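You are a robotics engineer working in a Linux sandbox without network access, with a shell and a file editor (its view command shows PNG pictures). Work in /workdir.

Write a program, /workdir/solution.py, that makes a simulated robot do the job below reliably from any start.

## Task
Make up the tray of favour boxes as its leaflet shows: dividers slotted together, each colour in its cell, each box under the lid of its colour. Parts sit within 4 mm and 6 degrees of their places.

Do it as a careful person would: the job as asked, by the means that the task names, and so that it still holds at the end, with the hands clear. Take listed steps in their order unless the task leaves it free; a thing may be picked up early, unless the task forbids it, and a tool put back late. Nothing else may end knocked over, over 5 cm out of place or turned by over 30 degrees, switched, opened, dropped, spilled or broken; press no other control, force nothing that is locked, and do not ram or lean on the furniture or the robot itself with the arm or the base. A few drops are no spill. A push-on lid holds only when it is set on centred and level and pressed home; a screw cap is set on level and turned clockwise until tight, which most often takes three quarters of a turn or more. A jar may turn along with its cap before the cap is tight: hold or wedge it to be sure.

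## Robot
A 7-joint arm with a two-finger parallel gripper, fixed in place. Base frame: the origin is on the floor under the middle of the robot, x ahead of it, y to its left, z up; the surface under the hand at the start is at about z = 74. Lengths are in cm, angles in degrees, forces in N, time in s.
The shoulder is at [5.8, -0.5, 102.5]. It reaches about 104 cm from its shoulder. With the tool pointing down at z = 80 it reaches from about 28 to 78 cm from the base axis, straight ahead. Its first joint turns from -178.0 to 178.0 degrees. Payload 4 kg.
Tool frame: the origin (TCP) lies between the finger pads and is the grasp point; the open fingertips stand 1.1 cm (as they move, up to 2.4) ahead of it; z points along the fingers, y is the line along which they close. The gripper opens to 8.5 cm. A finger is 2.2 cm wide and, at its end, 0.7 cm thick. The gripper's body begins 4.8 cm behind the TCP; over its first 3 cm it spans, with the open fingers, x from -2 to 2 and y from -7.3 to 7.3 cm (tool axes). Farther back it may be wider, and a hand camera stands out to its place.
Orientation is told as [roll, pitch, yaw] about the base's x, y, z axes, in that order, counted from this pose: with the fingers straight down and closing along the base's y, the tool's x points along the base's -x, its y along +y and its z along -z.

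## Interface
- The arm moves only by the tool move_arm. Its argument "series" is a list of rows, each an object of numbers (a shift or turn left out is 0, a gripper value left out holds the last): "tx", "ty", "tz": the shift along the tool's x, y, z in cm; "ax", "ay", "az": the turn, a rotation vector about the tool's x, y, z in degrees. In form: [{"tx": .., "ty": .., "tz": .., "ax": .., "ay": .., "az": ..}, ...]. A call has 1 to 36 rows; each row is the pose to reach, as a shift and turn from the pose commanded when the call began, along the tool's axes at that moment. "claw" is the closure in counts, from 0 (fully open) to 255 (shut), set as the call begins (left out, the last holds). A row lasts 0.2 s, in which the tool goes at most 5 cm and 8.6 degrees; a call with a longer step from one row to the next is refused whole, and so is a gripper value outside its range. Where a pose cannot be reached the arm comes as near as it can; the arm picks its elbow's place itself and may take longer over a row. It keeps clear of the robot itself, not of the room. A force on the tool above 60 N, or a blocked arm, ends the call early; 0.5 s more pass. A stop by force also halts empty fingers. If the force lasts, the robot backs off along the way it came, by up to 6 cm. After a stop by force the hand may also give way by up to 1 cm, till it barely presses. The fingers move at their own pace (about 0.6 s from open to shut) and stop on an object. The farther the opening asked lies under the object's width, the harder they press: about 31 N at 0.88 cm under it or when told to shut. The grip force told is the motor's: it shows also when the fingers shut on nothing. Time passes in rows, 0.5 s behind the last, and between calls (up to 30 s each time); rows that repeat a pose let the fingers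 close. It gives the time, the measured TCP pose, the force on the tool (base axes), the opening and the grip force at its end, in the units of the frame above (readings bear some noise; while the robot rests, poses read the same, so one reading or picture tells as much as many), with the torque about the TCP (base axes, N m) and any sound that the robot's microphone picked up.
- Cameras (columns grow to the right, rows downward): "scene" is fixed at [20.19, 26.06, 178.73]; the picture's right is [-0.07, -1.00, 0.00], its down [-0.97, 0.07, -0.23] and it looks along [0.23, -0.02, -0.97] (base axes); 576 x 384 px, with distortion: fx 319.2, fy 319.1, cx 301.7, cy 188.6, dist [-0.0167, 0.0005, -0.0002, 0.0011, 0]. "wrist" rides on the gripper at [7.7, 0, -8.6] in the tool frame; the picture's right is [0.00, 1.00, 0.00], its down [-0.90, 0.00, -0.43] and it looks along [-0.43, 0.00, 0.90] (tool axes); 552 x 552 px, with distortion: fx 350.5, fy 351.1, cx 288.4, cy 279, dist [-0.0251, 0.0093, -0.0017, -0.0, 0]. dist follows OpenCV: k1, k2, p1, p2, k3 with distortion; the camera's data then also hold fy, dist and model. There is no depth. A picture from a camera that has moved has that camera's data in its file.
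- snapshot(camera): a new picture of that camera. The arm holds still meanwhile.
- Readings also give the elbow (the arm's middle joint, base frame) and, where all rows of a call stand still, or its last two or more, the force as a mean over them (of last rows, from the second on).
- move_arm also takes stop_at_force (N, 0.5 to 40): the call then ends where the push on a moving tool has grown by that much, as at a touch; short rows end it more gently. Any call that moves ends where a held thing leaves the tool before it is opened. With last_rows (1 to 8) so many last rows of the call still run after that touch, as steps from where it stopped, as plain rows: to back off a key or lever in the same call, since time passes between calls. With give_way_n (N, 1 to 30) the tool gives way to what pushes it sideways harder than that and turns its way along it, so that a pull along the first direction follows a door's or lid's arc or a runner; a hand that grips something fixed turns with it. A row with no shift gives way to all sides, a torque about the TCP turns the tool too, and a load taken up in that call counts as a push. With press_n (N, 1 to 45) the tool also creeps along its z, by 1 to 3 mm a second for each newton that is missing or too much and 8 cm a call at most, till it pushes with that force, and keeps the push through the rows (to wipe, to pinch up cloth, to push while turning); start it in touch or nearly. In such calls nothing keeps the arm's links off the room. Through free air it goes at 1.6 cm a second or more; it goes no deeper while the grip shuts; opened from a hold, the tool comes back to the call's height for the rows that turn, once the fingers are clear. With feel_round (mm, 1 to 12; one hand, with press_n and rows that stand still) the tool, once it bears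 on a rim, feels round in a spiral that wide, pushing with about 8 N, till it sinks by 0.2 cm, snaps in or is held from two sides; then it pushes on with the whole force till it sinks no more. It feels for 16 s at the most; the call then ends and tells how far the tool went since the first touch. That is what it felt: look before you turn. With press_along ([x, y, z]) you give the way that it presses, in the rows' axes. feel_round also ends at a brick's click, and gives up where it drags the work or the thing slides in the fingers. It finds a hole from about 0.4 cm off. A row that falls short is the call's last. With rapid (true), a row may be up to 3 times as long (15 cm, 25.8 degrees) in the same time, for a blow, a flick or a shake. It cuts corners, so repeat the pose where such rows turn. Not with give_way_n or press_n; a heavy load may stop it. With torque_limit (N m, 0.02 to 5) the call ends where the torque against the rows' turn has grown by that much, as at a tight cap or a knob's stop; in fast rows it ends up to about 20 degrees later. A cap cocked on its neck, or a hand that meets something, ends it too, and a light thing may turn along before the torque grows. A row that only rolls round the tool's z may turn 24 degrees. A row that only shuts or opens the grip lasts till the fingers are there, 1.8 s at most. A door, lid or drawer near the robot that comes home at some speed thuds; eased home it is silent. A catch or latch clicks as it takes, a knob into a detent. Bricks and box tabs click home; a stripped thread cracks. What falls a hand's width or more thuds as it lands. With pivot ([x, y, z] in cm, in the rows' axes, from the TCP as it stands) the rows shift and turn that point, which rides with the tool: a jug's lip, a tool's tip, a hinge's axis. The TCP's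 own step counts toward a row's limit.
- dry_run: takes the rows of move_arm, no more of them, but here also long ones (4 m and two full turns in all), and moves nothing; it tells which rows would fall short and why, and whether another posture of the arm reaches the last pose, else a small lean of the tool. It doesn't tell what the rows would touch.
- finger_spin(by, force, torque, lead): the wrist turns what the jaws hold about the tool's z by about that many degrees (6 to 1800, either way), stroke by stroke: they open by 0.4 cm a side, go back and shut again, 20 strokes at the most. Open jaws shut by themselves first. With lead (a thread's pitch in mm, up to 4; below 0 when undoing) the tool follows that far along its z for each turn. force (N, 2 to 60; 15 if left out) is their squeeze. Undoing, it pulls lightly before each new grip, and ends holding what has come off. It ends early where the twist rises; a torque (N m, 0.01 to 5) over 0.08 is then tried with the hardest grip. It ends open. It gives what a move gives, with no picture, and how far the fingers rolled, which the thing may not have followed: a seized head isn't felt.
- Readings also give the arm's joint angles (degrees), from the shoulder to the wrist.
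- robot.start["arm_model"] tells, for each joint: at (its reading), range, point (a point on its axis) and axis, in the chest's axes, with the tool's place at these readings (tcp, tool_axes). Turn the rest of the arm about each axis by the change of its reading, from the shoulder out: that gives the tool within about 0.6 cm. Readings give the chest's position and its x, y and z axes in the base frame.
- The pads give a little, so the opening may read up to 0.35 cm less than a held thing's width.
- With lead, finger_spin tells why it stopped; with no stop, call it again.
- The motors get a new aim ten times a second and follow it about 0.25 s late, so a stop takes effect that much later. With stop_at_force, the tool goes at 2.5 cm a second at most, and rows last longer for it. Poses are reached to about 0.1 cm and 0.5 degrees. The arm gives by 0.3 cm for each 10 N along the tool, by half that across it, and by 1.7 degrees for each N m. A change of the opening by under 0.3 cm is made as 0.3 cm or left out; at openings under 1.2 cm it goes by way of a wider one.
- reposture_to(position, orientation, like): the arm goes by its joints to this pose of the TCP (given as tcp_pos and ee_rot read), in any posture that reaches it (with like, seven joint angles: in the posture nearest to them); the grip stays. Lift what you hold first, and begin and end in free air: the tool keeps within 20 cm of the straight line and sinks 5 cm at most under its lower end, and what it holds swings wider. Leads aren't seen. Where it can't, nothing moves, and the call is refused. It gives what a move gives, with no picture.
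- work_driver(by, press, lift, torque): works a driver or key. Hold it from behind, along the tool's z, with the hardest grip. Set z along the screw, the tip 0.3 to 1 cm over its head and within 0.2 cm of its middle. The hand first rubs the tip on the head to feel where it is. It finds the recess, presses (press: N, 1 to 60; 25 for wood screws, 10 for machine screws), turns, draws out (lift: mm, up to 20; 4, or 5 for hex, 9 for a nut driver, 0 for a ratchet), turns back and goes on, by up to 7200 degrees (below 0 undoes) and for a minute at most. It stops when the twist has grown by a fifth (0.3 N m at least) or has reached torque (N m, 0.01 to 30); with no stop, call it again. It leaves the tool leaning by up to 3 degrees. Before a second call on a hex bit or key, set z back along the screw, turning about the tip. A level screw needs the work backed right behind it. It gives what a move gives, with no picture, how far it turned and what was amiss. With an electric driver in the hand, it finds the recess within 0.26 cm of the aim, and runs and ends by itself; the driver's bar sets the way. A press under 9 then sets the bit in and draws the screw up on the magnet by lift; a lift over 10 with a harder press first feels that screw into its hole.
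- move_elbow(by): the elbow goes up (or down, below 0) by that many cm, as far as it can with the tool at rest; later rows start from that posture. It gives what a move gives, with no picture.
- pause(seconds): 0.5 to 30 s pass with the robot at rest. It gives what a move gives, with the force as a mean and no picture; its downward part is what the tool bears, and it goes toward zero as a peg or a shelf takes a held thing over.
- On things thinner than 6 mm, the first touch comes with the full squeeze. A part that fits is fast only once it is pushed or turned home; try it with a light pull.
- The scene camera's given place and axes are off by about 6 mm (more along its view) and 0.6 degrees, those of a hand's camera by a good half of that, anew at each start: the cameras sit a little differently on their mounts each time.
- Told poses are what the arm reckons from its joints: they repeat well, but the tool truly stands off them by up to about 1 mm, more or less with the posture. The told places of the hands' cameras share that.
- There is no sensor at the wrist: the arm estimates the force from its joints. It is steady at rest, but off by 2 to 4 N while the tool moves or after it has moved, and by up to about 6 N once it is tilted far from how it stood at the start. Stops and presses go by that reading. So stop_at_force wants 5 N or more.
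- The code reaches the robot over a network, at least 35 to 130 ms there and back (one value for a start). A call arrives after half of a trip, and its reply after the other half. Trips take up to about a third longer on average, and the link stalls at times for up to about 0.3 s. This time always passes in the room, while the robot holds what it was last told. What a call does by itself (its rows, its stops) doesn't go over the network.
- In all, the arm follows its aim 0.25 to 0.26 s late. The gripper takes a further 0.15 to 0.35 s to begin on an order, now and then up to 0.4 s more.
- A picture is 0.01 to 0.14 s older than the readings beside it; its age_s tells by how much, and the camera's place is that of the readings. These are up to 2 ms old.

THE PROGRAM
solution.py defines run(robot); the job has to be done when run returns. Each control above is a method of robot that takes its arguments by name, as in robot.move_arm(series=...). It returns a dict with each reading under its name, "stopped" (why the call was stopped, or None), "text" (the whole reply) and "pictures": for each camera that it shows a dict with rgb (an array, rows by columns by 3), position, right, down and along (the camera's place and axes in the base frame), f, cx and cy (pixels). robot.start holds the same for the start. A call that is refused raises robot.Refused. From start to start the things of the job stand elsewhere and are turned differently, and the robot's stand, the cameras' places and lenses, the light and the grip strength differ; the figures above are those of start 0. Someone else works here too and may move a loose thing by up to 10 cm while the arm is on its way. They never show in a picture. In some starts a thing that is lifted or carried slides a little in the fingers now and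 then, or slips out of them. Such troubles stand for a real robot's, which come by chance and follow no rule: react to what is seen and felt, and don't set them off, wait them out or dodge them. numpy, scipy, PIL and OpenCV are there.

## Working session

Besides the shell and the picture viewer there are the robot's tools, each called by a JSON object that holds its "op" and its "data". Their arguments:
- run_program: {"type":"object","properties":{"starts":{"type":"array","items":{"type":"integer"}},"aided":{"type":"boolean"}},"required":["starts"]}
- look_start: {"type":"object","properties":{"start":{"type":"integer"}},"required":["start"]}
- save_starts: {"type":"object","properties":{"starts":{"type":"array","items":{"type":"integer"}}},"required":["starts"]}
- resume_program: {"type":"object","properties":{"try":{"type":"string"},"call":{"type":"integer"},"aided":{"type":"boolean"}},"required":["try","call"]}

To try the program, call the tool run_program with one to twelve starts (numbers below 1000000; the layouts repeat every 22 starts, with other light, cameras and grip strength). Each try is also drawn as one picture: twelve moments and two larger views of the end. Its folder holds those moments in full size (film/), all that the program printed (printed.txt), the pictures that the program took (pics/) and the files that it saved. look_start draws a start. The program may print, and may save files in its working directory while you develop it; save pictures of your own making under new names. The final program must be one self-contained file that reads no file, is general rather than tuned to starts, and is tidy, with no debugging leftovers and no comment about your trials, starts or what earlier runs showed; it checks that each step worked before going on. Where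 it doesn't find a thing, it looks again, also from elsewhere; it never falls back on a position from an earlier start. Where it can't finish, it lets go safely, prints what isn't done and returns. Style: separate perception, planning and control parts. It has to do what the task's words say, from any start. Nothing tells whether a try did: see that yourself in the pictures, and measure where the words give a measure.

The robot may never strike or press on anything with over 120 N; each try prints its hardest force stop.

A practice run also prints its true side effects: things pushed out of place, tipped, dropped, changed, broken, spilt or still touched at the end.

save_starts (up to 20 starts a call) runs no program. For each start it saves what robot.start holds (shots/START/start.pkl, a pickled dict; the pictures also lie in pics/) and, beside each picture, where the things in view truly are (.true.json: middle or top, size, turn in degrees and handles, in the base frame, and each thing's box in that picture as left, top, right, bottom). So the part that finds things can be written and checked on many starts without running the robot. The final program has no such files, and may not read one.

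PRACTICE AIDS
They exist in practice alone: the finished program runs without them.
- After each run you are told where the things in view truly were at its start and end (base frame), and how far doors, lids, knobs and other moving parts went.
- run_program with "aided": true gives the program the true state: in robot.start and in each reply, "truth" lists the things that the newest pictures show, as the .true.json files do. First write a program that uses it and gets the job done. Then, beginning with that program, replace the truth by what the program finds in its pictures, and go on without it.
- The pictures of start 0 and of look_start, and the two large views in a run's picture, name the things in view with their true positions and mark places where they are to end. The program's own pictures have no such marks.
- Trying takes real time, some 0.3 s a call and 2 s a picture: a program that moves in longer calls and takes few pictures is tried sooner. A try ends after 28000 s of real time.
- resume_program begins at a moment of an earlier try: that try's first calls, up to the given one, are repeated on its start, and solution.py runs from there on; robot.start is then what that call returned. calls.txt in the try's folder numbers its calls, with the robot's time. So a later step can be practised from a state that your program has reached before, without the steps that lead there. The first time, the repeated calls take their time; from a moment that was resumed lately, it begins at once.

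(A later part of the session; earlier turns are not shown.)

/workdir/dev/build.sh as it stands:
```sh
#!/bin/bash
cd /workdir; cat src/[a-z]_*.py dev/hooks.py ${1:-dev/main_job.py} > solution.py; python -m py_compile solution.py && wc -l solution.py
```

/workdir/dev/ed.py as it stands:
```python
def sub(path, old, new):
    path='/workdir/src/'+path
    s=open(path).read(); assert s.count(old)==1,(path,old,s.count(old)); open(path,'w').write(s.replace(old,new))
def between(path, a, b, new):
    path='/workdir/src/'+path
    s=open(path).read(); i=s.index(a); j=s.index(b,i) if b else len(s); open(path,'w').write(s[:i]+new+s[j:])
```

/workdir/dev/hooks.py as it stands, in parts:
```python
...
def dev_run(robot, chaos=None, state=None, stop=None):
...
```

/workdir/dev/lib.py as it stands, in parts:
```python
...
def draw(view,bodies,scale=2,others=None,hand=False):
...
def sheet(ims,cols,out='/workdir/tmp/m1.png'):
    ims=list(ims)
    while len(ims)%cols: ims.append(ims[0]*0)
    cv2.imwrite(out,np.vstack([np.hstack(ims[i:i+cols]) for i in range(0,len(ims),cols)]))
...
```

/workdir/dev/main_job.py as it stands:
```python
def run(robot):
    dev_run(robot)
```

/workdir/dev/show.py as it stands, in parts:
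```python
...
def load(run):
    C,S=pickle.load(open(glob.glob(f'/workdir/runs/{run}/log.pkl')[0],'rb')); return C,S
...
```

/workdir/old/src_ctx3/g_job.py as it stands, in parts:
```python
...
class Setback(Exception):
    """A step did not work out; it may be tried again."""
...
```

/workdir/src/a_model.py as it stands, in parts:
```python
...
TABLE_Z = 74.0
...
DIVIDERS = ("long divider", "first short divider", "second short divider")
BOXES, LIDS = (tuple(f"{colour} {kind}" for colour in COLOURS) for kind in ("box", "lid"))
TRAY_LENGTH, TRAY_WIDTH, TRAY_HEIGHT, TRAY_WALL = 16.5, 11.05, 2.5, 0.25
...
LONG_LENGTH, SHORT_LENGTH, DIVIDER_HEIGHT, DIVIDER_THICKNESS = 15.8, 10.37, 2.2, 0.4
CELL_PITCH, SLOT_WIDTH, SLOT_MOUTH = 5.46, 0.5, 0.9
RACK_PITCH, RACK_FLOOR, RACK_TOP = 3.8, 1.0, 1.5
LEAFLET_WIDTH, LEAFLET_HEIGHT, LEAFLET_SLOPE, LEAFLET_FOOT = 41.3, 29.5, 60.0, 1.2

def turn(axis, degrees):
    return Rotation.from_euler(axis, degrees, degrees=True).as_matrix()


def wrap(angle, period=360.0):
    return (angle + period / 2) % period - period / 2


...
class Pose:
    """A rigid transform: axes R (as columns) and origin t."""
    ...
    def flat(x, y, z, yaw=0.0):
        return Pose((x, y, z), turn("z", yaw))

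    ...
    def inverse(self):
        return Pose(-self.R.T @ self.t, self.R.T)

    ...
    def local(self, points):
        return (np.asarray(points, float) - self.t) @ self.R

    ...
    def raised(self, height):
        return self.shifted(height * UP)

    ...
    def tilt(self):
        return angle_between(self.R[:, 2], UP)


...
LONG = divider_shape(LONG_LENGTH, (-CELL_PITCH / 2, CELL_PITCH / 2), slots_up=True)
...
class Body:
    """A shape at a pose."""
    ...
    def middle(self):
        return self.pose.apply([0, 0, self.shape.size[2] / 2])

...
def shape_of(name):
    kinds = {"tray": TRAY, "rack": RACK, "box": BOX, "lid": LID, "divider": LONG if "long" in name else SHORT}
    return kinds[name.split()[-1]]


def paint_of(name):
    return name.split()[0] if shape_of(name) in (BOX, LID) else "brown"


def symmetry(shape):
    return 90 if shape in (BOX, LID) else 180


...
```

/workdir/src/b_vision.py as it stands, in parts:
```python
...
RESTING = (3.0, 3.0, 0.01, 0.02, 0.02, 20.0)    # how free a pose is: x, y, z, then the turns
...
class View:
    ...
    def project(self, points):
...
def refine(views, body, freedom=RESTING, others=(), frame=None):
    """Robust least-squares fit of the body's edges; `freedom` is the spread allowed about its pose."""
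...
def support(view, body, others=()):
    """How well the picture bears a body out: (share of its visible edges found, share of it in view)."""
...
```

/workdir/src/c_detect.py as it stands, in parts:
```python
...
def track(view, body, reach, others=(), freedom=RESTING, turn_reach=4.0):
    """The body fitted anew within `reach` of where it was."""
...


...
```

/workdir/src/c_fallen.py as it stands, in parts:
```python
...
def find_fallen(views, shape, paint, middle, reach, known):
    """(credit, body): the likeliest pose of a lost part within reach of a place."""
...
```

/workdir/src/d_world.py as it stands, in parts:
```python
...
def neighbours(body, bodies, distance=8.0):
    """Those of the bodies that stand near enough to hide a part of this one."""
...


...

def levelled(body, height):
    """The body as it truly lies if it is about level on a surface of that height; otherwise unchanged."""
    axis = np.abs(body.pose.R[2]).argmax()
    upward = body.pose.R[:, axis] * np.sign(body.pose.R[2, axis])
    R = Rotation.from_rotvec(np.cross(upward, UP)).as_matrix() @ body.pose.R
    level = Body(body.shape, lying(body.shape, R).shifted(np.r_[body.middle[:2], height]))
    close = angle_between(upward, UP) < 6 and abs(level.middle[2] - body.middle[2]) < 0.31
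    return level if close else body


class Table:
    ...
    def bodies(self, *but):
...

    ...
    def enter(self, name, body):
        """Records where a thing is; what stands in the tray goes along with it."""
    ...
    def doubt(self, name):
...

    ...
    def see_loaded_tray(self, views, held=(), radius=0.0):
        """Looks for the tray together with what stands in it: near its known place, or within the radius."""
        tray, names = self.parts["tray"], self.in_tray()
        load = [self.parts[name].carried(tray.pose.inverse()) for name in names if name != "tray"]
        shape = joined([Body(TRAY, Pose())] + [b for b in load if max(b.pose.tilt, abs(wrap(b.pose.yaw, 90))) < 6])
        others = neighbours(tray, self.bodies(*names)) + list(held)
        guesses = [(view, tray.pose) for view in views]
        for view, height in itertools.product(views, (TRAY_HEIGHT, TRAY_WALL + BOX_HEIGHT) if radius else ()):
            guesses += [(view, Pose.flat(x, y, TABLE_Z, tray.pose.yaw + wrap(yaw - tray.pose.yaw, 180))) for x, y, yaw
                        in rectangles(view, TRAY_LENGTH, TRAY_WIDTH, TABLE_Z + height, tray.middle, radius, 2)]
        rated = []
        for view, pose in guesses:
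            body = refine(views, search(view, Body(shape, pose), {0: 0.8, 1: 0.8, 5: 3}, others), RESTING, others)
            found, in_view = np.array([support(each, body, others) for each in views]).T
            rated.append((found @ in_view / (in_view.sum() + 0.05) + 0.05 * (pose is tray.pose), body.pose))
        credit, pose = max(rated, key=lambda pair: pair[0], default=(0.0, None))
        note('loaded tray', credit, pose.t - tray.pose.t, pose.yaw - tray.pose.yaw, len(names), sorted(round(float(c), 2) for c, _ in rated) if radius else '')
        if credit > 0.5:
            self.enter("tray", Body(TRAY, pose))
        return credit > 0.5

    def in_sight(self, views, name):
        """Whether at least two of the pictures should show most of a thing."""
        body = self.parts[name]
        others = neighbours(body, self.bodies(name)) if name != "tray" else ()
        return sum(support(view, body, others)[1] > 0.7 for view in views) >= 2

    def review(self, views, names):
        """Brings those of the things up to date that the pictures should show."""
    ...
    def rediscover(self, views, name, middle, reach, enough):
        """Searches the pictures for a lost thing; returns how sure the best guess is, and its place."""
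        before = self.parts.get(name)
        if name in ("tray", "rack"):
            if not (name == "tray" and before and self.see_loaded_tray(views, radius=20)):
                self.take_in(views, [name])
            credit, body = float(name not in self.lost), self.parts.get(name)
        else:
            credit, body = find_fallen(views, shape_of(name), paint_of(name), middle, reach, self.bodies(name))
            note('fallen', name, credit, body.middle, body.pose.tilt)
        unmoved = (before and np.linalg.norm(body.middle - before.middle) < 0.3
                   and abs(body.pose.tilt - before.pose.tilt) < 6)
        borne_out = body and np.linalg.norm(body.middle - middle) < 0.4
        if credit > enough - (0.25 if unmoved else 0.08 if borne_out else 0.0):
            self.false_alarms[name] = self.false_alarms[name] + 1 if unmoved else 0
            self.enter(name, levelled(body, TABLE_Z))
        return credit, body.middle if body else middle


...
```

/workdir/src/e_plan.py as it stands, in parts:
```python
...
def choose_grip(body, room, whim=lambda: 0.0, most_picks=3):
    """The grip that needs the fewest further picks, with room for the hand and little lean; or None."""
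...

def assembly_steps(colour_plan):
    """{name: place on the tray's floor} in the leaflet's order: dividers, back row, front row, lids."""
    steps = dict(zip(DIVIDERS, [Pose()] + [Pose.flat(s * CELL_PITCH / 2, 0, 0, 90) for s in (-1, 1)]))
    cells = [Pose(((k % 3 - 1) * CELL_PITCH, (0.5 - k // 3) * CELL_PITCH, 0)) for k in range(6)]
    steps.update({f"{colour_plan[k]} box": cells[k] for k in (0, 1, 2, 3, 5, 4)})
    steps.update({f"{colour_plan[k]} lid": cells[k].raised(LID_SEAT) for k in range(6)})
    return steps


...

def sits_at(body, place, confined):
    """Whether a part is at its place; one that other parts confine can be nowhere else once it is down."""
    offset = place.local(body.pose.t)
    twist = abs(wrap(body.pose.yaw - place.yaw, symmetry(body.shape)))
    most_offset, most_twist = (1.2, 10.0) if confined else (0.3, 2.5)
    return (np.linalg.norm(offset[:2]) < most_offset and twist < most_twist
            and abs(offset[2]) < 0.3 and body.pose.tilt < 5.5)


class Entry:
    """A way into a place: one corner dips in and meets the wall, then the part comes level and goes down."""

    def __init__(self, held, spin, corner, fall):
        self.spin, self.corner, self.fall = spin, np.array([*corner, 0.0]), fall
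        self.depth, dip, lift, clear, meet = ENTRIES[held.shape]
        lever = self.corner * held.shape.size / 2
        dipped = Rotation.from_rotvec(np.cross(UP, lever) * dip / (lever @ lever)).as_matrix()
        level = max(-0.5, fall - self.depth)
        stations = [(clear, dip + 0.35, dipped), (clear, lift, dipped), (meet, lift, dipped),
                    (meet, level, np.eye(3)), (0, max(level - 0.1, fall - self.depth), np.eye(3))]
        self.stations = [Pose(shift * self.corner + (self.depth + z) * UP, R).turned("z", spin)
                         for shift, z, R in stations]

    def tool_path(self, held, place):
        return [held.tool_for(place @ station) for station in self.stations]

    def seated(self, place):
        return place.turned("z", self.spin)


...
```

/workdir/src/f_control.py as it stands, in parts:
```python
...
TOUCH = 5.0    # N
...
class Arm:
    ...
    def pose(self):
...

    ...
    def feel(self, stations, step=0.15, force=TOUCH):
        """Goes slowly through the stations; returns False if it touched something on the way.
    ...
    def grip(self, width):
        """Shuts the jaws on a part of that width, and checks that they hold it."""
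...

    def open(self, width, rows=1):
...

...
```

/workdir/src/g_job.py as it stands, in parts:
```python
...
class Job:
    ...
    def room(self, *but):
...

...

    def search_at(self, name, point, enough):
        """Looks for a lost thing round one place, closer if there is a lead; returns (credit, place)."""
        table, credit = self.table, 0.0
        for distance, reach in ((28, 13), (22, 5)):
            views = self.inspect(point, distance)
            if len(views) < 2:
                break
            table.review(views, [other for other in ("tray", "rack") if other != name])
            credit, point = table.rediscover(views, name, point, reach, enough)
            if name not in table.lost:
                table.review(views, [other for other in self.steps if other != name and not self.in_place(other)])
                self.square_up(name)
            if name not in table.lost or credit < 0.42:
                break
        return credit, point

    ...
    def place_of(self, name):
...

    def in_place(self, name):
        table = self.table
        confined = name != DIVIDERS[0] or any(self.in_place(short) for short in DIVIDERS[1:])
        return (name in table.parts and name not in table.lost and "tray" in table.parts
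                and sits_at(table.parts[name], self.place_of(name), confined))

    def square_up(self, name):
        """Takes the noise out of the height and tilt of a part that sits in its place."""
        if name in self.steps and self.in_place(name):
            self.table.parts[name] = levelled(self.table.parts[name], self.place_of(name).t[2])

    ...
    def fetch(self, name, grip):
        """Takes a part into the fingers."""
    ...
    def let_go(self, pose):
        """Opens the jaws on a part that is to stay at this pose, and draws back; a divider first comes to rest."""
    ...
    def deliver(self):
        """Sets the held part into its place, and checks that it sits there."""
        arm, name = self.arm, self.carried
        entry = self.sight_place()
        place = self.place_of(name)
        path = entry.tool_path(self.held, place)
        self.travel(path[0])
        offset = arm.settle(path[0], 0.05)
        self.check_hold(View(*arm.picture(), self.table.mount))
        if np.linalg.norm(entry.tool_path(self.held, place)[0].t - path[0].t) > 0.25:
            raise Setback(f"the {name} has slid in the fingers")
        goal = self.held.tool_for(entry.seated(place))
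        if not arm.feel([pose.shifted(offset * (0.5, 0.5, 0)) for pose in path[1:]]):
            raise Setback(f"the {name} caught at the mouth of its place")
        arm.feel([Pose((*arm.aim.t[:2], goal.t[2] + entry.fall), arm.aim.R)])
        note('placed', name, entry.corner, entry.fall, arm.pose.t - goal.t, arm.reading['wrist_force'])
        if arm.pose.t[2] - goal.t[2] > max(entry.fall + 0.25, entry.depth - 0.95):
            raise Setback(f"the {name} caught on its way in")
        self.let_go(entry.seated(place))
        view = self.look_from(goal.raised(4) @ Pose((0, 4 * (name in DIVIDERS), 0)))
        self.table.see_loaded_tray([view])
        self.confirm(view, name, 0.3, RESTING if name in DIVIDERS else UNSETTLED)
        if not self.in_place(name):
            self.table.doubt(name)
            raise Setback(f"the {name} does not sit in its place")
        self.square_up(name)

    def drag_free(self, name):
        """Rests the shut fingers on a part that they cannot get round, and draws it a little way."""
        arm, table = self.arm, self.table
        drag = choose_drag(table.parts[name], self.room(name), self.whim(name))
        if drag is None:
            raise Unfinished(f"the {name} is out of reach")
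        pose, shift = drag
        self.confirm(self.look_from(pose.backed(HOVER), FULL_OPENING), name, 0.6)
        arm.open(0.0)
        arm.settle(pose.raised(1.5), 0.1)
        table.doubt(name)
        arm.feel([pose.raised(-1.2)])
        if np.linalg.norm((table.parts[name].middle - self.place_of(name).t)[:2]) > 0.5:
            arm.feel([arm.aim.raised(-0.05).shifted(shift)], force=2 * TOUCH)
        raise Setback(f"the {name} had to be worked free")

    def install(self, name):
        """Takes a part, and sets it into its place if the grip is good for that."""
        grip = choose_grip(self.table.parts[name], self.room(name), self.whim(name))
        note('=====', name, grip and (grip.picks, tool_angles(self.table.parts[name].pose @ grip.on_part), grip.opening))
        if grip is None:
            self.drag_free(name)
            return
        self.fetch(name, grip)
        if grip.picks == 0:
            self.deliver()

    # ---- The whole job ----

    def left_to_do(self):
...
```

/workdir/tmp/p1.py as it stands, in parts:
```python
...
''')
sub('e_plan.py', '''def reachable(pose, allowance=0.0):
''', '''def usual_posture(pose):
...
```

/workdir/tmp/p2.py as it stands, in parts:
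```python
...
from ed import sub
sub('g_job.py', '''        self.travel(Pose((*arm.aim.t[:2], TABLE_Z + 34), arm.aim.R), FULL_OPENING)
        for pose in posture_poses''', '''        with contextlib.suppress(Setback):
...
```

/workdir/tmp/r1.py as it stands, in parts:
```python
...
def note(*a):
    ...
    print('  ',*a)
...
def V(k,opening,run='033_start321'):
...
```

View /workdir/tmp/m1.png

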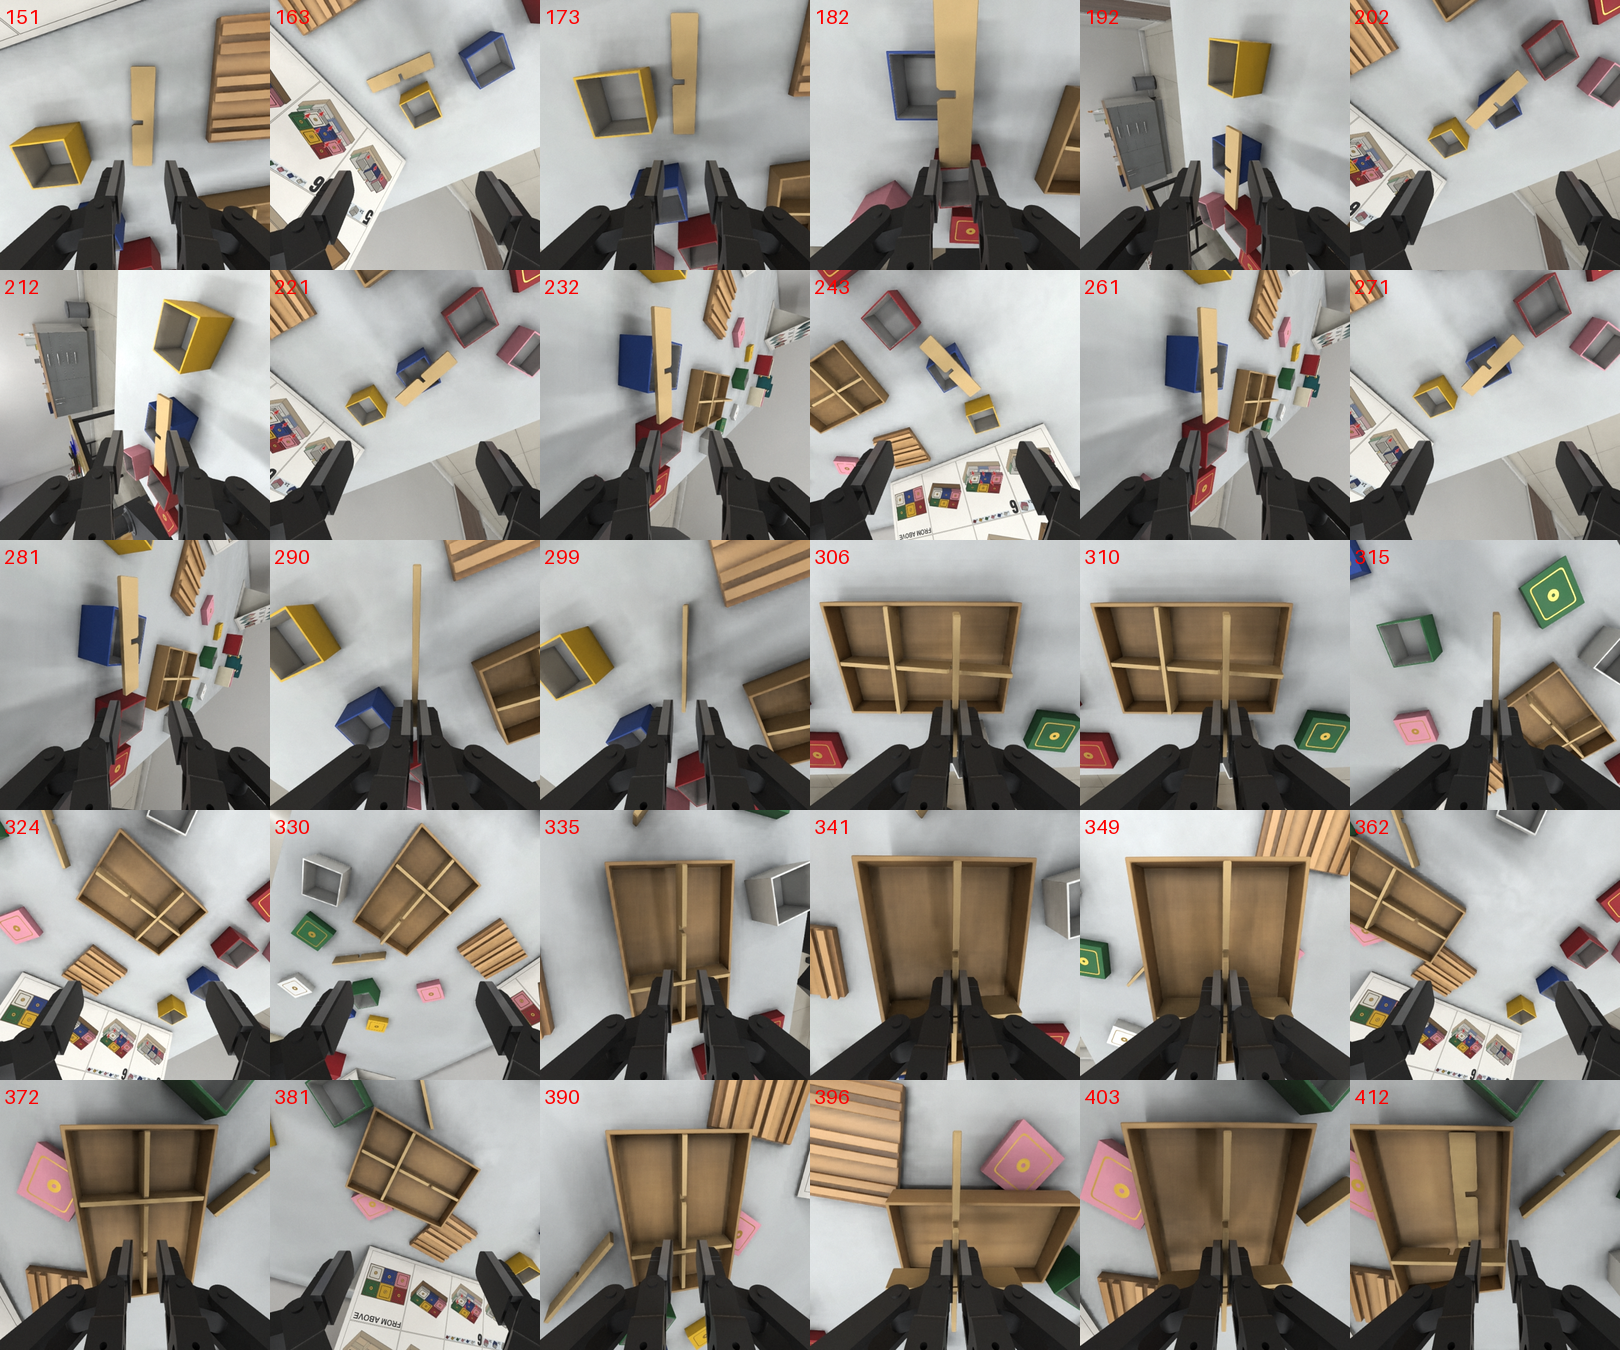

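```bash
cd /workdir && cp -r src old/src_ctx7 && cat > tmp/p3.py <<'EOF'
import sys; sys.path.insert(0,'dev')
from ed import sub, between
sub('d_world.py', '''    def in_sight(self, views, name):
''', '''    def see_seated(self, views, name, place):
        """Looks for a divider that stands in its place, turned as far as the slots let it."""
        body = Body(shape_of(name), place)
        others = neighbours(body, self.bodies(name))
        fits = [refine(views, track(view, body, 0.6, others, turn_reach=SLOT_PLAY), RESTING, others) for view in views]
        credit, body = max(((joint_support(views, fit, others, 0.3), fit) for fit in fits), key=lambda pair: pair[0])
        note('seated', name, credit, body.pose.t - place.t, wrap(body.pose.yaw - place.yaw, 180))
        if credit > 0.75:
            self.enter(name, body)

    def in_sight(self, views, name):
''')
sub('d_world.py', '''            found, in_view = np.array([support(each, body, others) for each in views]).T
            rated.append((found @ in_view / (in_view.sum() + 0.05) + 0.05 * (pose is tray.pose), body.pose))
''', '''            rated.append((joint_support(views, body, others, 0.05) + 0.05 * (pose is tray.pose), body.pose))
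''')
sub('d_world.py', '''def levelled(body, height):
''', '''def joint_support(views, body, others, caution):
    """The share of a body's edges that is found in all the pictures; less if they show little of it."""
    found, in_view = np.array([support(view, body, others) for view in views]).T
    return found @ in_view / (in_view.sum() + caution)


def levelled(body, height):
''')
sub('d_world.py', '''        before = self.parts.get(name)
        if name in ("tray", "rack"):''', '''        before = self.parts.get(name)
        if name in ("tray", "rack"):''')
sub('a_model.py', '''CELL_PITCH, SLOT_WIDTH, SLOT_MOUTH = 5.46, 0.5, 0.9
''', '''CELL_PITCH, SLOT_WIDTH, SLOT_MOUTH = 5.46, 0.5, 0.9
SLOT_PLAY = 14.0    # degrees by which a divider can turn in a slot
''')
sub('e_plan.py', '''def sits_at(body, place, confined):
    """Whether a part is at its place; one that other parts confine can be nowhere else once it is down."""
    offset = place.local(body.pose.t)
    twist = abs(wrap(body.pose.yaw - place.yaw, symmetry(body.shape)))
    most_offset, most_twist = (1.2, 10.0) if confined else (0.3, 2.5)
    return (np.linalg.norm(offset[:2]) < most_offset and twist < most_twist
            and abs(offset[2]) < 0.3 and body.pose.tilt < 5.5)
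''', '''def twist_from(body, place):
    return wrap(body.pose.yaw - place.yaw, symmetry(body.shape))


def sits_at(body, place, most_offset, most_twist):
    """Whether a part is upright and all the way down, and no farther off its place than this."""
    offset = place.local(body.pose.t)
    return (np.linalg.norm(offset[:2]) < most_offset and abs(twist_from(body, place)) < most_twist
            and abs(offset[2]) < 0.3 and body.pose.tilt < 5.5)


def straightening(body, place):
    """The level move, in the base frame, that brings a part which stands askew into line with its place."""
    return Pose.flat(*place.t[:2], 0, 0) @ Pose.flat(*body.pose.t[:2], 0, twist_from(body, place)).inverse()
''')
sub('g_job.py', '''            table.review(views, [other for other in ("tray", "rack") if other != name])
            credit, point = table.rediscover(views, name, point, reach, enough)
''', '''            table.review(views, ["tray", "rack"])
            self.review_dividers(views)
            if name in table.lost:
                credit, point = table.rediscover(views, name, point, reach, enough)
''')
sub('g_job.py', '''    def search_at(self, name, point, enough):
''', '''    def review_dividers(self, views):
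        """Measures the dividers in the tray anew while they have play, since a knock may turn them."""
        table = self.table
        if "tray" not in table.lost and not self.row_is_filled():
            for name in DIVIDERS:
                if name in table.lost or self.is_seated(name):
                    table.see_seated(views, name, self.place_of(name))

    def search_at(self, name, point, enough):
''')
sub('g_job.py', '''    def in_place(self, name):
        table = self.table
        confined = name != DIVIDERS[0] or any(self.in_place(short) for short in DIVIDERS[1:])
        return (name in table.parts and name not in table.lost and "tray" in table.parts
                and sits_at(table.parts[name], self.place_of(name), confined))
''', '''    def is_seated(self, name, most_offset=1.2, most_twist=SLOT_PLAY):
        table = self.table
        return (name in table.parts and name not in table.lost and "tray" in table.parts
                and sits_at(table.parts[name], self.place_of(name), most_offset, most_twist))

    def row_is_filled(self):
        """Whether enough boxes are in to keep the dividers in line."""
        return sum(map(self.in_place, BOXES)) >= 3

    def in_place(self, name):
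        """Whether a part is at its place; one that other parts confine can be nowhere else once it is down."""
        if name not in DIVIDERS or self.row_is_filled():
            return self.is_seated(name, 1.2, 10.0)
        slotted = any(map(self.is_seated, DIVIDERS[1:]))
        return self.is_seated(name, 1.2 if slotted else 0.3, 2.5)
''')
sub('g_job.py', '''            raise Setback(f"the {name} caught at the mouth of its place")
''', '''            self.table.doubt("tray")
            raise Setback(f"the {name} caught at the mouth of its place")
''')
sub('g_job.py', '''            raise Setback(f"the {name} caught on its way in")
''', '''            self.table.doubt("tray")
            raise Setback(f"the {name} caught on its way in")
''')
sub('g_job.py', '''    def drag_free(self, name):
''', '''    def straighten(self, name, grip):
        """Turns a divider that stands askew in the tray back into line, without lifting it out."""
        arm, place = self.arm, self.place_of(name)
        correction = straightening(self.table.parts[name], place)
        self.fetch(name, grip)
        arm.feel([(correction @ arm.aim).raised(0.05)], 0.1)
        self.let_go(place)
        self.table.doubt(name)

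    def drag_free(self, name):
''')
sub('g_job.py', '''        if grip is None:
            self.drag_free(name)
            return
        self.fetch(name, grip)
        if grip.picks == 0:
            self.deliver()
''', '''        if grip is None:
            self.drag_free(name)
        elif name in DIVIDERS and self.is_seated(name):
            self.straighten(name, grip)
        else:
            self.fetch(name, grip)
            if grip.picks == 0:
                self.deliver()
''')
EOF
python tmp/p3.py; sed -n '/^class Pose/,/^class /p' src/a_model.py | head -90; cat dev/main_chaos.py; ls runs | tr '\n' ' '
```

```text
class Pose:
    """A rigid transform: axes R (as columns) and origin t."""

    def __init__(self, t=(0, 0, 0), R=np.eye(3)):
        self.t, self.R = np.array(t, float), np.array(R, float)

    @staticmethod
    def flat(x, y, z, yaw=0.0):
        return Pose((x, y, z), turn("z", yaw))

    def __matmul__(self, other):
        return Pose(self.R @ other.t + self.t, self.R @ other.R)

    def inverse(self):
        return Pose(-self.R.T @ self.t, self.R.T)

    def apply(self, points):
        return np.asarray(points, float) @ self.R.T + self.t

    def local(self, points):
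        return (np.asarray(points, float) - self.t) @ self.R

    def shifted(self, shift):
        return Pose(self.t + shift, self.R)

    def raised(self, height):
        return self.shifted(height * UP)

    def backed(self, distance):
        """Drawn back along its own z."""
        return self.shifted(-distance * self.R[:, 2])

    def turned(self, axis, degrees):
        return Pose(self.t, self.R @ turn(axis, degrees))

    def angle_to(self, other):
        return float(np.degrees(Rotation.from_matrix(self.R.T @ other.R).magnitude()))

    @property
    def yaw(self):
        return bearing(self.R[:, 0])

    @property
    def tilt(self):
        return angle_between(self.R[:, 2], UP)


def block(x0, x1, y0, y1, z0, z1):
    return [[min(x0, x1), min(y0, y1), min(z0, z1)], [max(x0, x1), max(y0, y1), max(z0, z1)]]


def outline(length, width, z, inset=0.0):
    """The four sides of a level rectangle, each stopping `inset` short of the corners."""
    x, y = length / 2, width / 2
    return ([((inset - x, s * y, z), (x - inset, s * y, z)) for s in (-1, 1)]
            + [((s * x, inset - y, z), (s * x, y - inset, z)) for s in (-1, 1)])


def uprights(length, width, z0, z1):
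    return [((i * length / 2, j * width / 2, z0), (i * length / 2, j * width / 2, z1))
            for i in (-1, 1) for j in (-1, 1)]


def walls(length, width, z0, z1, thickness):
    x, y = length / 2, width / 2
    return ([block(-x, x, s * y, s * (y - thickness), z0, z1) for s in (-1, 1)]
            + [block(s * x, s * (x - thickness), -y, y, z0, z1) for s in (-1, 1)])


def wall_points(length, width, heights):
    return [np.add(a, np.subtract(b, a) * k) for z in heights
            for a, b in outline(length, width, z) for k in (0.15, 0.32, 0.5, 0.68, 0.85)]


def face_points(length, width, z, count=4):
    return [(x, y, z) for x in np.linspace(-length / 2, length / 2, count)
            for y in np.linspace(-width / 2, width / 2, count)]


SIDE_EDGE = 0.4    # the weight of edges that show well only on a part that has fallen over


class Shape:
def run(robot):
    rng = np.random.default_rng(int(np.ravel(robot.start['pictures']['wrist']['rgb'])[:9999].sum()))
    done = collections.Counter()
    def chaos(job, k):
        name = job.carried
        if done[name] or 'stop_at_force' in k and rng.random() < 0.8: return None
        if rng.random() > (0.2 if name in DIVIDERS else 0.11) * min(len(k['series']) / 10, 1.5): return None
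        done[name] += 1
        return int(rng.integers(len(k['series'])))
    dev_run(robot, chaos)
012_start10 012_start11 012_start3 012_start5 012_start6 012_start7 012_start8 012_start9 013_start12 013_start13 013_start14 013_start15 013_start16 013_start17 013_start18 014_start10 014_start3 015_start0 015_start1 015_start19 015_start2 015_start20 015_start4 016_start4 017_start23 017_start27 017_start29 017_start30 017_start33 017_start42 018_start29 018_start50 018_start53 018_start56 018_start57 018_start58 018_start59 018_start60 018_start61 018_start62 019_start58 020_start66 020_start68 020_start69 020_start75 020_start76 020_start78 020_start82 020_start87 021_start44 021_start45 021_start46 021_start47 021_start48 021_start66 021_start69 021_start75 022_start48 022_start49 022_start51 022_start52 022_start54 022_start55 022_start63 022_start64 023_start100 023_start101 023_start102 023_start103 023_start104 023_start105 023_start106 023_start107 023_start108 023_start109 023_start110 024_start107 030_start107 030_start210 031_start213 031_start282 031_start300 031_start301 031_start302 031_start303 031_start304 031_start305 031_start306 031_start307 031_start308 031_start309 032_start302 033_start310 033_start311 033_start312 033_start313 033_start314 033_start315 033_start316 033_start317 033_start318 033_start319 033_start320 033_start321 034_start321 
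```

```bash
cd /workdir && cat > tmp/r3.py <<'EOF'
exec(open('/workdir/tmp/r1.py').read().split("if __name__")[0])
import time
for ks in ((116,118,120,123),(324,326,328,330),(141,143,145,147),(362,364,366,368),(4,6,9,11),(27,30,32,35)):
    print(ks); t=table(); vs=[V(k,8.5) for k in ks]
    if ks[0]>100: t.review(vs,['tray'])
    t0=time.time()
    for n in DIVIDERS: t.see_seated(vs,n,place_of(n,steps,t.parts))
    print(time.time()-t0)
EOF
python tmp/r3.py | grep -v loaded | cut -c1-150
cat > dev/main_twist.py <<'EOF'
def run(robot):
    """Practice of recoveries only: dividers are left askew on purpose."""
    rng = np.random.default_rng(int(np.ravel(robot.start['pictures']['wrist']['rgb'])[:9999].sum()))
    mode = int(abs(robot.start['tcp_pos'][0]) * 100) % 4
    print('mode', mode)
    done = set(); let_go, install = Job.let_go, Job.install
    def twist(arm, middle, degrees, shift=(0, 0, 0)):
        about = Pose(middle + shift, turn('z', degrees)) @ Pose(-middle)
        arm.feel([(about @ arm.aim).raised(0.05)], 0.1)
    def askew(self, pose):
        name = self.carried; sign = rng.choice([-1, 1])
        if name in DIVIDERS and name not in done and abs(pose.t[2] - TABLE_Z - TRAY_WALL) < 0.05:
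            done.add(name); k = DIVIDERS.index(name)
            amount = [(4, 17, 6), (0, 7, 10), (0, 0, 0), (0, 0, 0)][mode][k]
            if amount: note('TWIST', name, sign * amount); twist(self.arm, pose.t, sign * amount)
        let_go(self, pose)
    def knocked(self, name):
        target = {2: DIVIDERS[1], 3: DIVIDERS[2]}.get(mode)
        if target and name in BOXES and 'knock' not in done:
            done.add('knock'); body = self.table.parts[target]
            self.fetch(target, choose_grip(body, self.room(target))); d = 7 * (1 if mode == 3 else rng.choice([-1, 1]))
            note('KNOCK', target, d); twist(self.arm, body.pose.t, d); let_go(self, body.pose)
        install(self, name)
    Job.let_go, Job.install = askew, knocked
    dev_run(robot, None, None, lambda job: all(map(job.in_place, BOXES)))
EOF
dev/build.sh dev/main_twist.py; python3 -c "
import pickle
for s in range(200,232): print(s, s%22, int(abs(pickle.load(open(f'shots/{s}/start.pkl','rb'))['tcp_pos'][0])*100)%4, end=' | ')"
```

```text
(116, 118, 120, 123)
   seated long divider 0.9108575379541587 [0.023 0.032 0.02 ] 0.06433089414451842
   seated first short divider 0.907105622334763 [-0.075 -0.057  0.009] -0.032968909654030654
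   seated second short divider 0.9052632751131843 [-0.022  0.025  0.002] -6.409641730053181
0.604344367980957
(324, 326, 328, 330)
   seated long divider 0.6158089680488535 [-0.263 -0.119  0.006] -3.2415299559937694
   seated first short divider 0.7106489238376601 [-0.069 -0.029 -0.01 ] -0.7184738269839812
   seated second short divider 0.08465799697957523 [ 0.12  -0.217  0.002] -3.5355584624282983
0.6132144927978516
(141, 143, 145, 147)
   seated long divider 0.7162013212094401 [-0.107 -0.541  0.007] -8.624978647092448
   seated first short divider 0.5821564915858537 [ 0.773 -0.667  0.   ] -2.146881509372193
   seated second short divider 0.1972826764124919 [-0.092  0.038  0.   ] 1.5340643449965512
0.3367640972137451
(362, 364, 366, 368)
   seated long divider 0.08691308116671209 [0.357 0.551 0.   ] 16.433548297066466
   seated first short divider 0.010756620700040877 [ 0.147 -0.094  0.   ] 2.545467586449874
   seated second short divider 0.11524196689427892 [-0.283 -0.291 -0.   ] -7.397280398860801
0.6033272743225098
(4, 6, 9, 11)
   seated long divider 0.10428317033834311 [-0.103 -0.061  0.001] 5.645800244440792
   seated first short divider 0.17014727817509306 [ 0.007 -0.027  0.002] 0.9968523455292768
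   seated second short divider 0.1040377645104551 [0.388 0.071 0.001] 12.838099089725674
0.42647290229797363
(27, 30, 32, 35)
   seated long divider 0.06243839837170459 [-0.098 -0.017  0.   ] -3.5195658201915876
   seated first short divider 0.08983035368137143 [ 0.083 -0.06   0.004] 1.4169969619292289
   seated second short divider 0.09979579559805993 [-0.082  0.096  0.002] -1.5694867864956592
0.6311097145080566
2441 solution.py
200 2 3 | 201 3 1 | 202 4 3 | 203 5 0 | 204 6 3 | 205 7 2 | 206 8 0 | 207 9 3 | 208 10 3 | 209 11 3 | 210 12 1 | 211 13 0 | 212 14 3 | 213 15 0 | 214 16 1 | 215 17 2 | 216 18 1 | 217 19 0 | 218 20 0 | 219 21 2 | 220 0 0 | 221 1 0 | 222 2 2 | 223 3 3 | 224 4 2 | 225 5 3 | 226 6 3 | 227 7 1 | 228 8 2 | 229 9 0 | 230 10 3 | 231 11 1 | 
```

```bash
cd /workdir && cat > tmp/r4.py <<'EOF'
exec(open('/workdir/tmp/r1.py').read().split("if __name__")[0])
t=table(); vs=[V(k,8.5) for k in (324,326,328,330)]
t.review(vs,['tray']); del t.parts[DIVIDERS[2]]
for n in DIVIDERS[:2]: t.see_seated(vs,n,place_of(n,steps,t.parts))
n=DIVIDERS[0]; c,b=find_fallen(vs,LONG,'brown',t.parts[n].middle,13,t.bodies(n)) if 0 else find_fallen(vs,LONG,paint_of(n),t.parts[n].middle,13,t.bodies(n))
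pl=place_of(n,steps,t.parts); print(c,pl.local(b.middle),b.pose.tilt,twist_from(b,pl),pl.R.T@b.pose.R)
ims=[]
for v in vs:
    for x in (draw(v,[],3),):
        c=(v.project(t.parts['tray'].middle[None])[0]*3).astype(int)
        x=cv2.copyMakeBorder(x,400,400,400,400,0); ims.append(x[c[1]+30:c[1]+770,c[0]+30:c[0]+770])
sheet(ims,2)
EOF
python tmp/r4.py | tail -8
```

```text
   loaded tray 0.7332581471449039 [ 0.651 -0.408 -0.015] -2.5538016647812114 4 [0.21, 0.27, 0.4, 0.4, 0.43, 0.46, 0.46, 0.47, 0.56, 0.58, 0.6, 0.68, 0.68, 0.68, 0.68, 0.68, 0.73, 0.73, 0.73, 0.73]
   seated long divider 0.6116628269781954 [-0.217 -0.176  0.006] -3.239218870111415
   seated first short divider 0.7106489238376601 [-0.069 -0.029 -0.01 ] -0.7184738269839812
   fallen 0.70 0.80 0.70 0.58
   slots 810 598
0.8003520742616911 [ 0.023 -0.001  2.118] 6.977300343135851 -1.1956626196469529 [[-0.993 -0.023 -0.12 ]
 [ 0.021 -1.     0.021]
 [-0.12   0.019  0.993]]
```

View /workdir/tmp/m1.png

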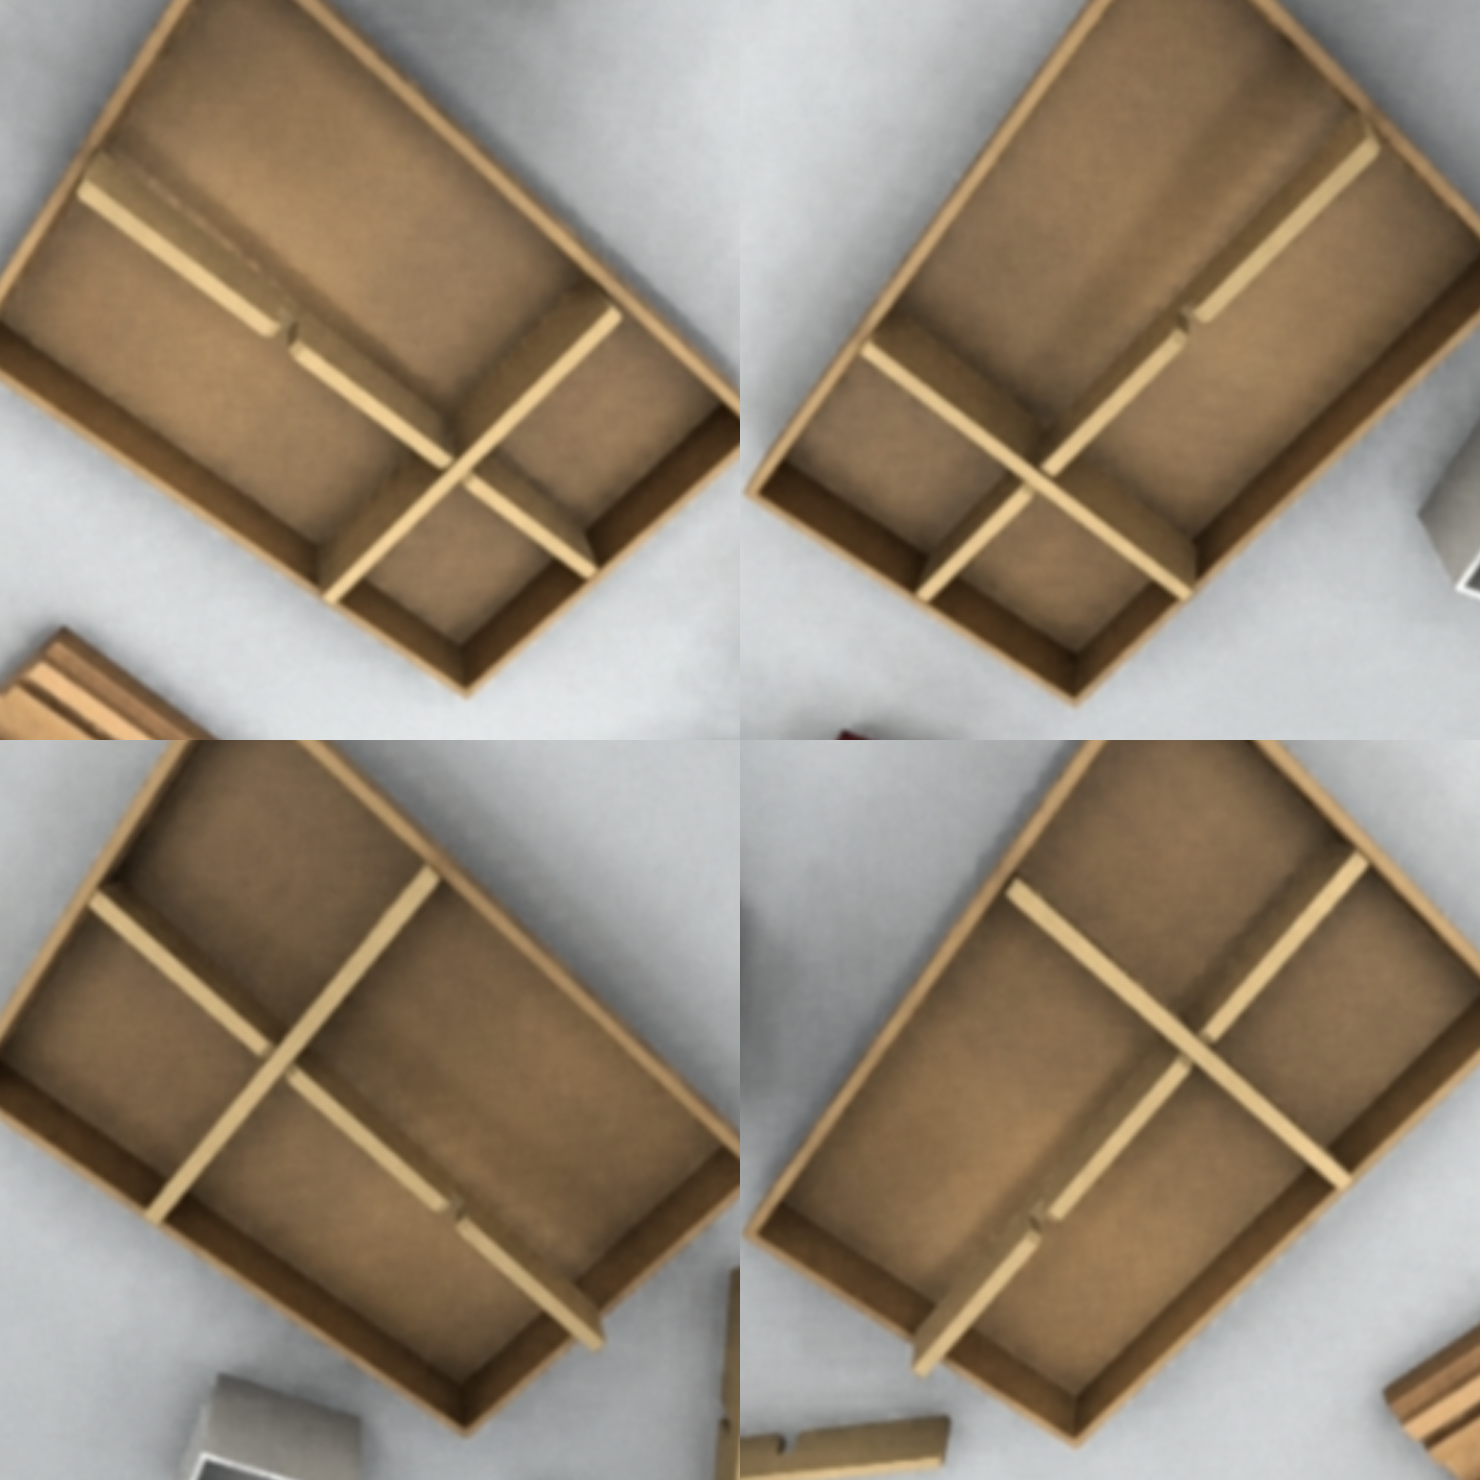

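```bash
cd /workdir && cat > tmp/p4.py <<'EOF'
import sys; sys.path.insert(0,'dev')
from ed import sub, between
s=open('src/e_plan.py').read()
a=s.index('def sits_at('); b=s.index('class Entry:')
s=s[:a]+'''def sits_at(body, place, limits):
    """Whether a part is no farther off its place than the limits allow."""
    offset = place.local(body.pose.t)
    errors = (np.linalg.norm(offset[:2]), abs(twist_from(body, place)), abs(offset[2]), body.pose.tilt)
    return bool(np.less(errors, limits).all())


def ways_home(body, place):
    """The two moves, in the base frame, that seat a lodged divider: into line, then level and down."""
    line_up = Pose((*place.t[:2], 0.05)) @ Pose.flat(*body.pose.t[:2], 0, twist_from(body, place)).inverse()
    return line_up, Pose.flat(*place.t, (line_up @ body.pose).yaw) @ body.pose.inverse()


'''+s[b:]
open('src/e_plan.py','w').write(s)
sub('e_plan.py','''def assembly_steps(colour_plan):
''','''def assembly_steps(colour_plan):
''')
s=open('src/e_plan.py').read()
a=s.index('def assembly_steps(')
s=s[:a].rstrip('\n')+'''
# How far a part may seem off its place: sideways, in twist, in height and in tilt.
CONFINED = (1.2, 10.0, 0.3, 5.5)    # once down between other parts, it can be nowhere else
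SLOTTED = (1.2, 2.5, 0.3, 5.5)    # a divider that crosses another can still turn
UNSUPPORTED = (0.3, 2.5, 0.3, 5.5)
LODGED = (1.2, SLOT_PLAY, 1.3, 12.0)    # not home, but to be put right without lifting it out


'''+s[a:]
open('src/e_plan.py','w').write(s)
s=open('src/g_job.py').read()
a=s.index('    def is_seated('); b=s.index('    def square_up(')
s=s[:a]+'''    def is_within(self, name, limits):
        table = self.table
        return (name in table.parts and name not in table.lost and "tray" in table.parts
                and sits_at(table.parts[name], self.place_of(name), limits))

    def row_is_filled(self):
        """Whether enough boxes are in to keep the dividers in line."""
        return sum(map(self.in_place, BOXES)) >= 3

    def in_place(self, name):
        if name not in DIVIDERS or self.row_is_filled():
            return self.is_within(name, CONFINED)
        crossed = any(self.is_within(short, LODGED) for short in DIVIDERS[1:])
        return self.is_within(name, SLOTTED if crossed else UNSUPPORTED)

'''+s[b:]
a=s.index('    def straighten('); b=s.index('    def drag_free(')
s=s[:a]+'''    def press_home(self, name, grip):
        """Puts right a divider that stands askew or high in the tray; a short one that resists is taken out."""
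        arm, place = self.arm, self.place_of(name)
        moves = ways_home(self.table.parts[name], place)
        self.fetch(name, grip)
        stations = [move @ arm.aim for move in moves]
        arm.feel(stations, 0.1, 2 * TOUCH)
        if name == DIVIDERS[0] or arm.pose.t[2] - stations[-1].t[2] < 0.4:
            self.let_go(place)
            self.table.doubt(name)

'''+s[b:]
s=s.replace('self.is_seated(name)','self.is_within(name, LODGED)').replace('self.straighten(','self.press_home(')
open('src/g_job.py','w').write(s)
EOF
python tmp/p4.py; sed -n '/^RIM/,/^def assembly/p' src/e_plan.py; cat > tmp/p5.py <<'EOF'
s=open('dev/main_twist.py').read()
s=s.replace("""        let_go(self, pose)
    def knocked""","""            if mode == 2 and k == 2:
                note('LIFT'); self.arm.feel([self.arm.aim.raised(0.7)], 0.1)
        let_go(self, pose)
    def knocked""")
open('dev/main_twist.py','w').write(s)
EOF
dev/build.sh dev/main_twist.py
```

```text
RIM = TRAY_HEIGHT - TRAY_WALL
# For each part: how deep it goes, how far its first corner dips, how high its middle is when that
# corner is in, and its shifts toward that corner, first to clear the wall and then to meet it.
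ENTRIES = {LONG: (RIM, 0.4, -0.05, -0.25, 0.12), SHORT: (RIM, 0.4, -0.05, -0.25, 0.12),
           BOX: (RIM, 0.5, 0.12, -0.25, 0.12), LID: (BOX_HEIGHT - LID_SEAT, 0.55, 0.15, 0.17, -0.1)}
# How far a part may seem off its place: sideways, in twist, in height and in tilt.
CONFINED = (1.2, 10.0, 0.3, 5.5)    # once down between other parts, it can be nowhere else
SLOTTED = (1.2, 2.5, 0.3, 5.5)    # a divider that crosses another can still turn
UNSUPPORTED = (0.3, 2.5, 0.3, 5.5)
LODGED = (1.2, SLOT_PLAY, 1.3, 12.0)    # not home, but to be put right without lifting it out


def assembly_steps(colour_plan):
2448 solution.py
```

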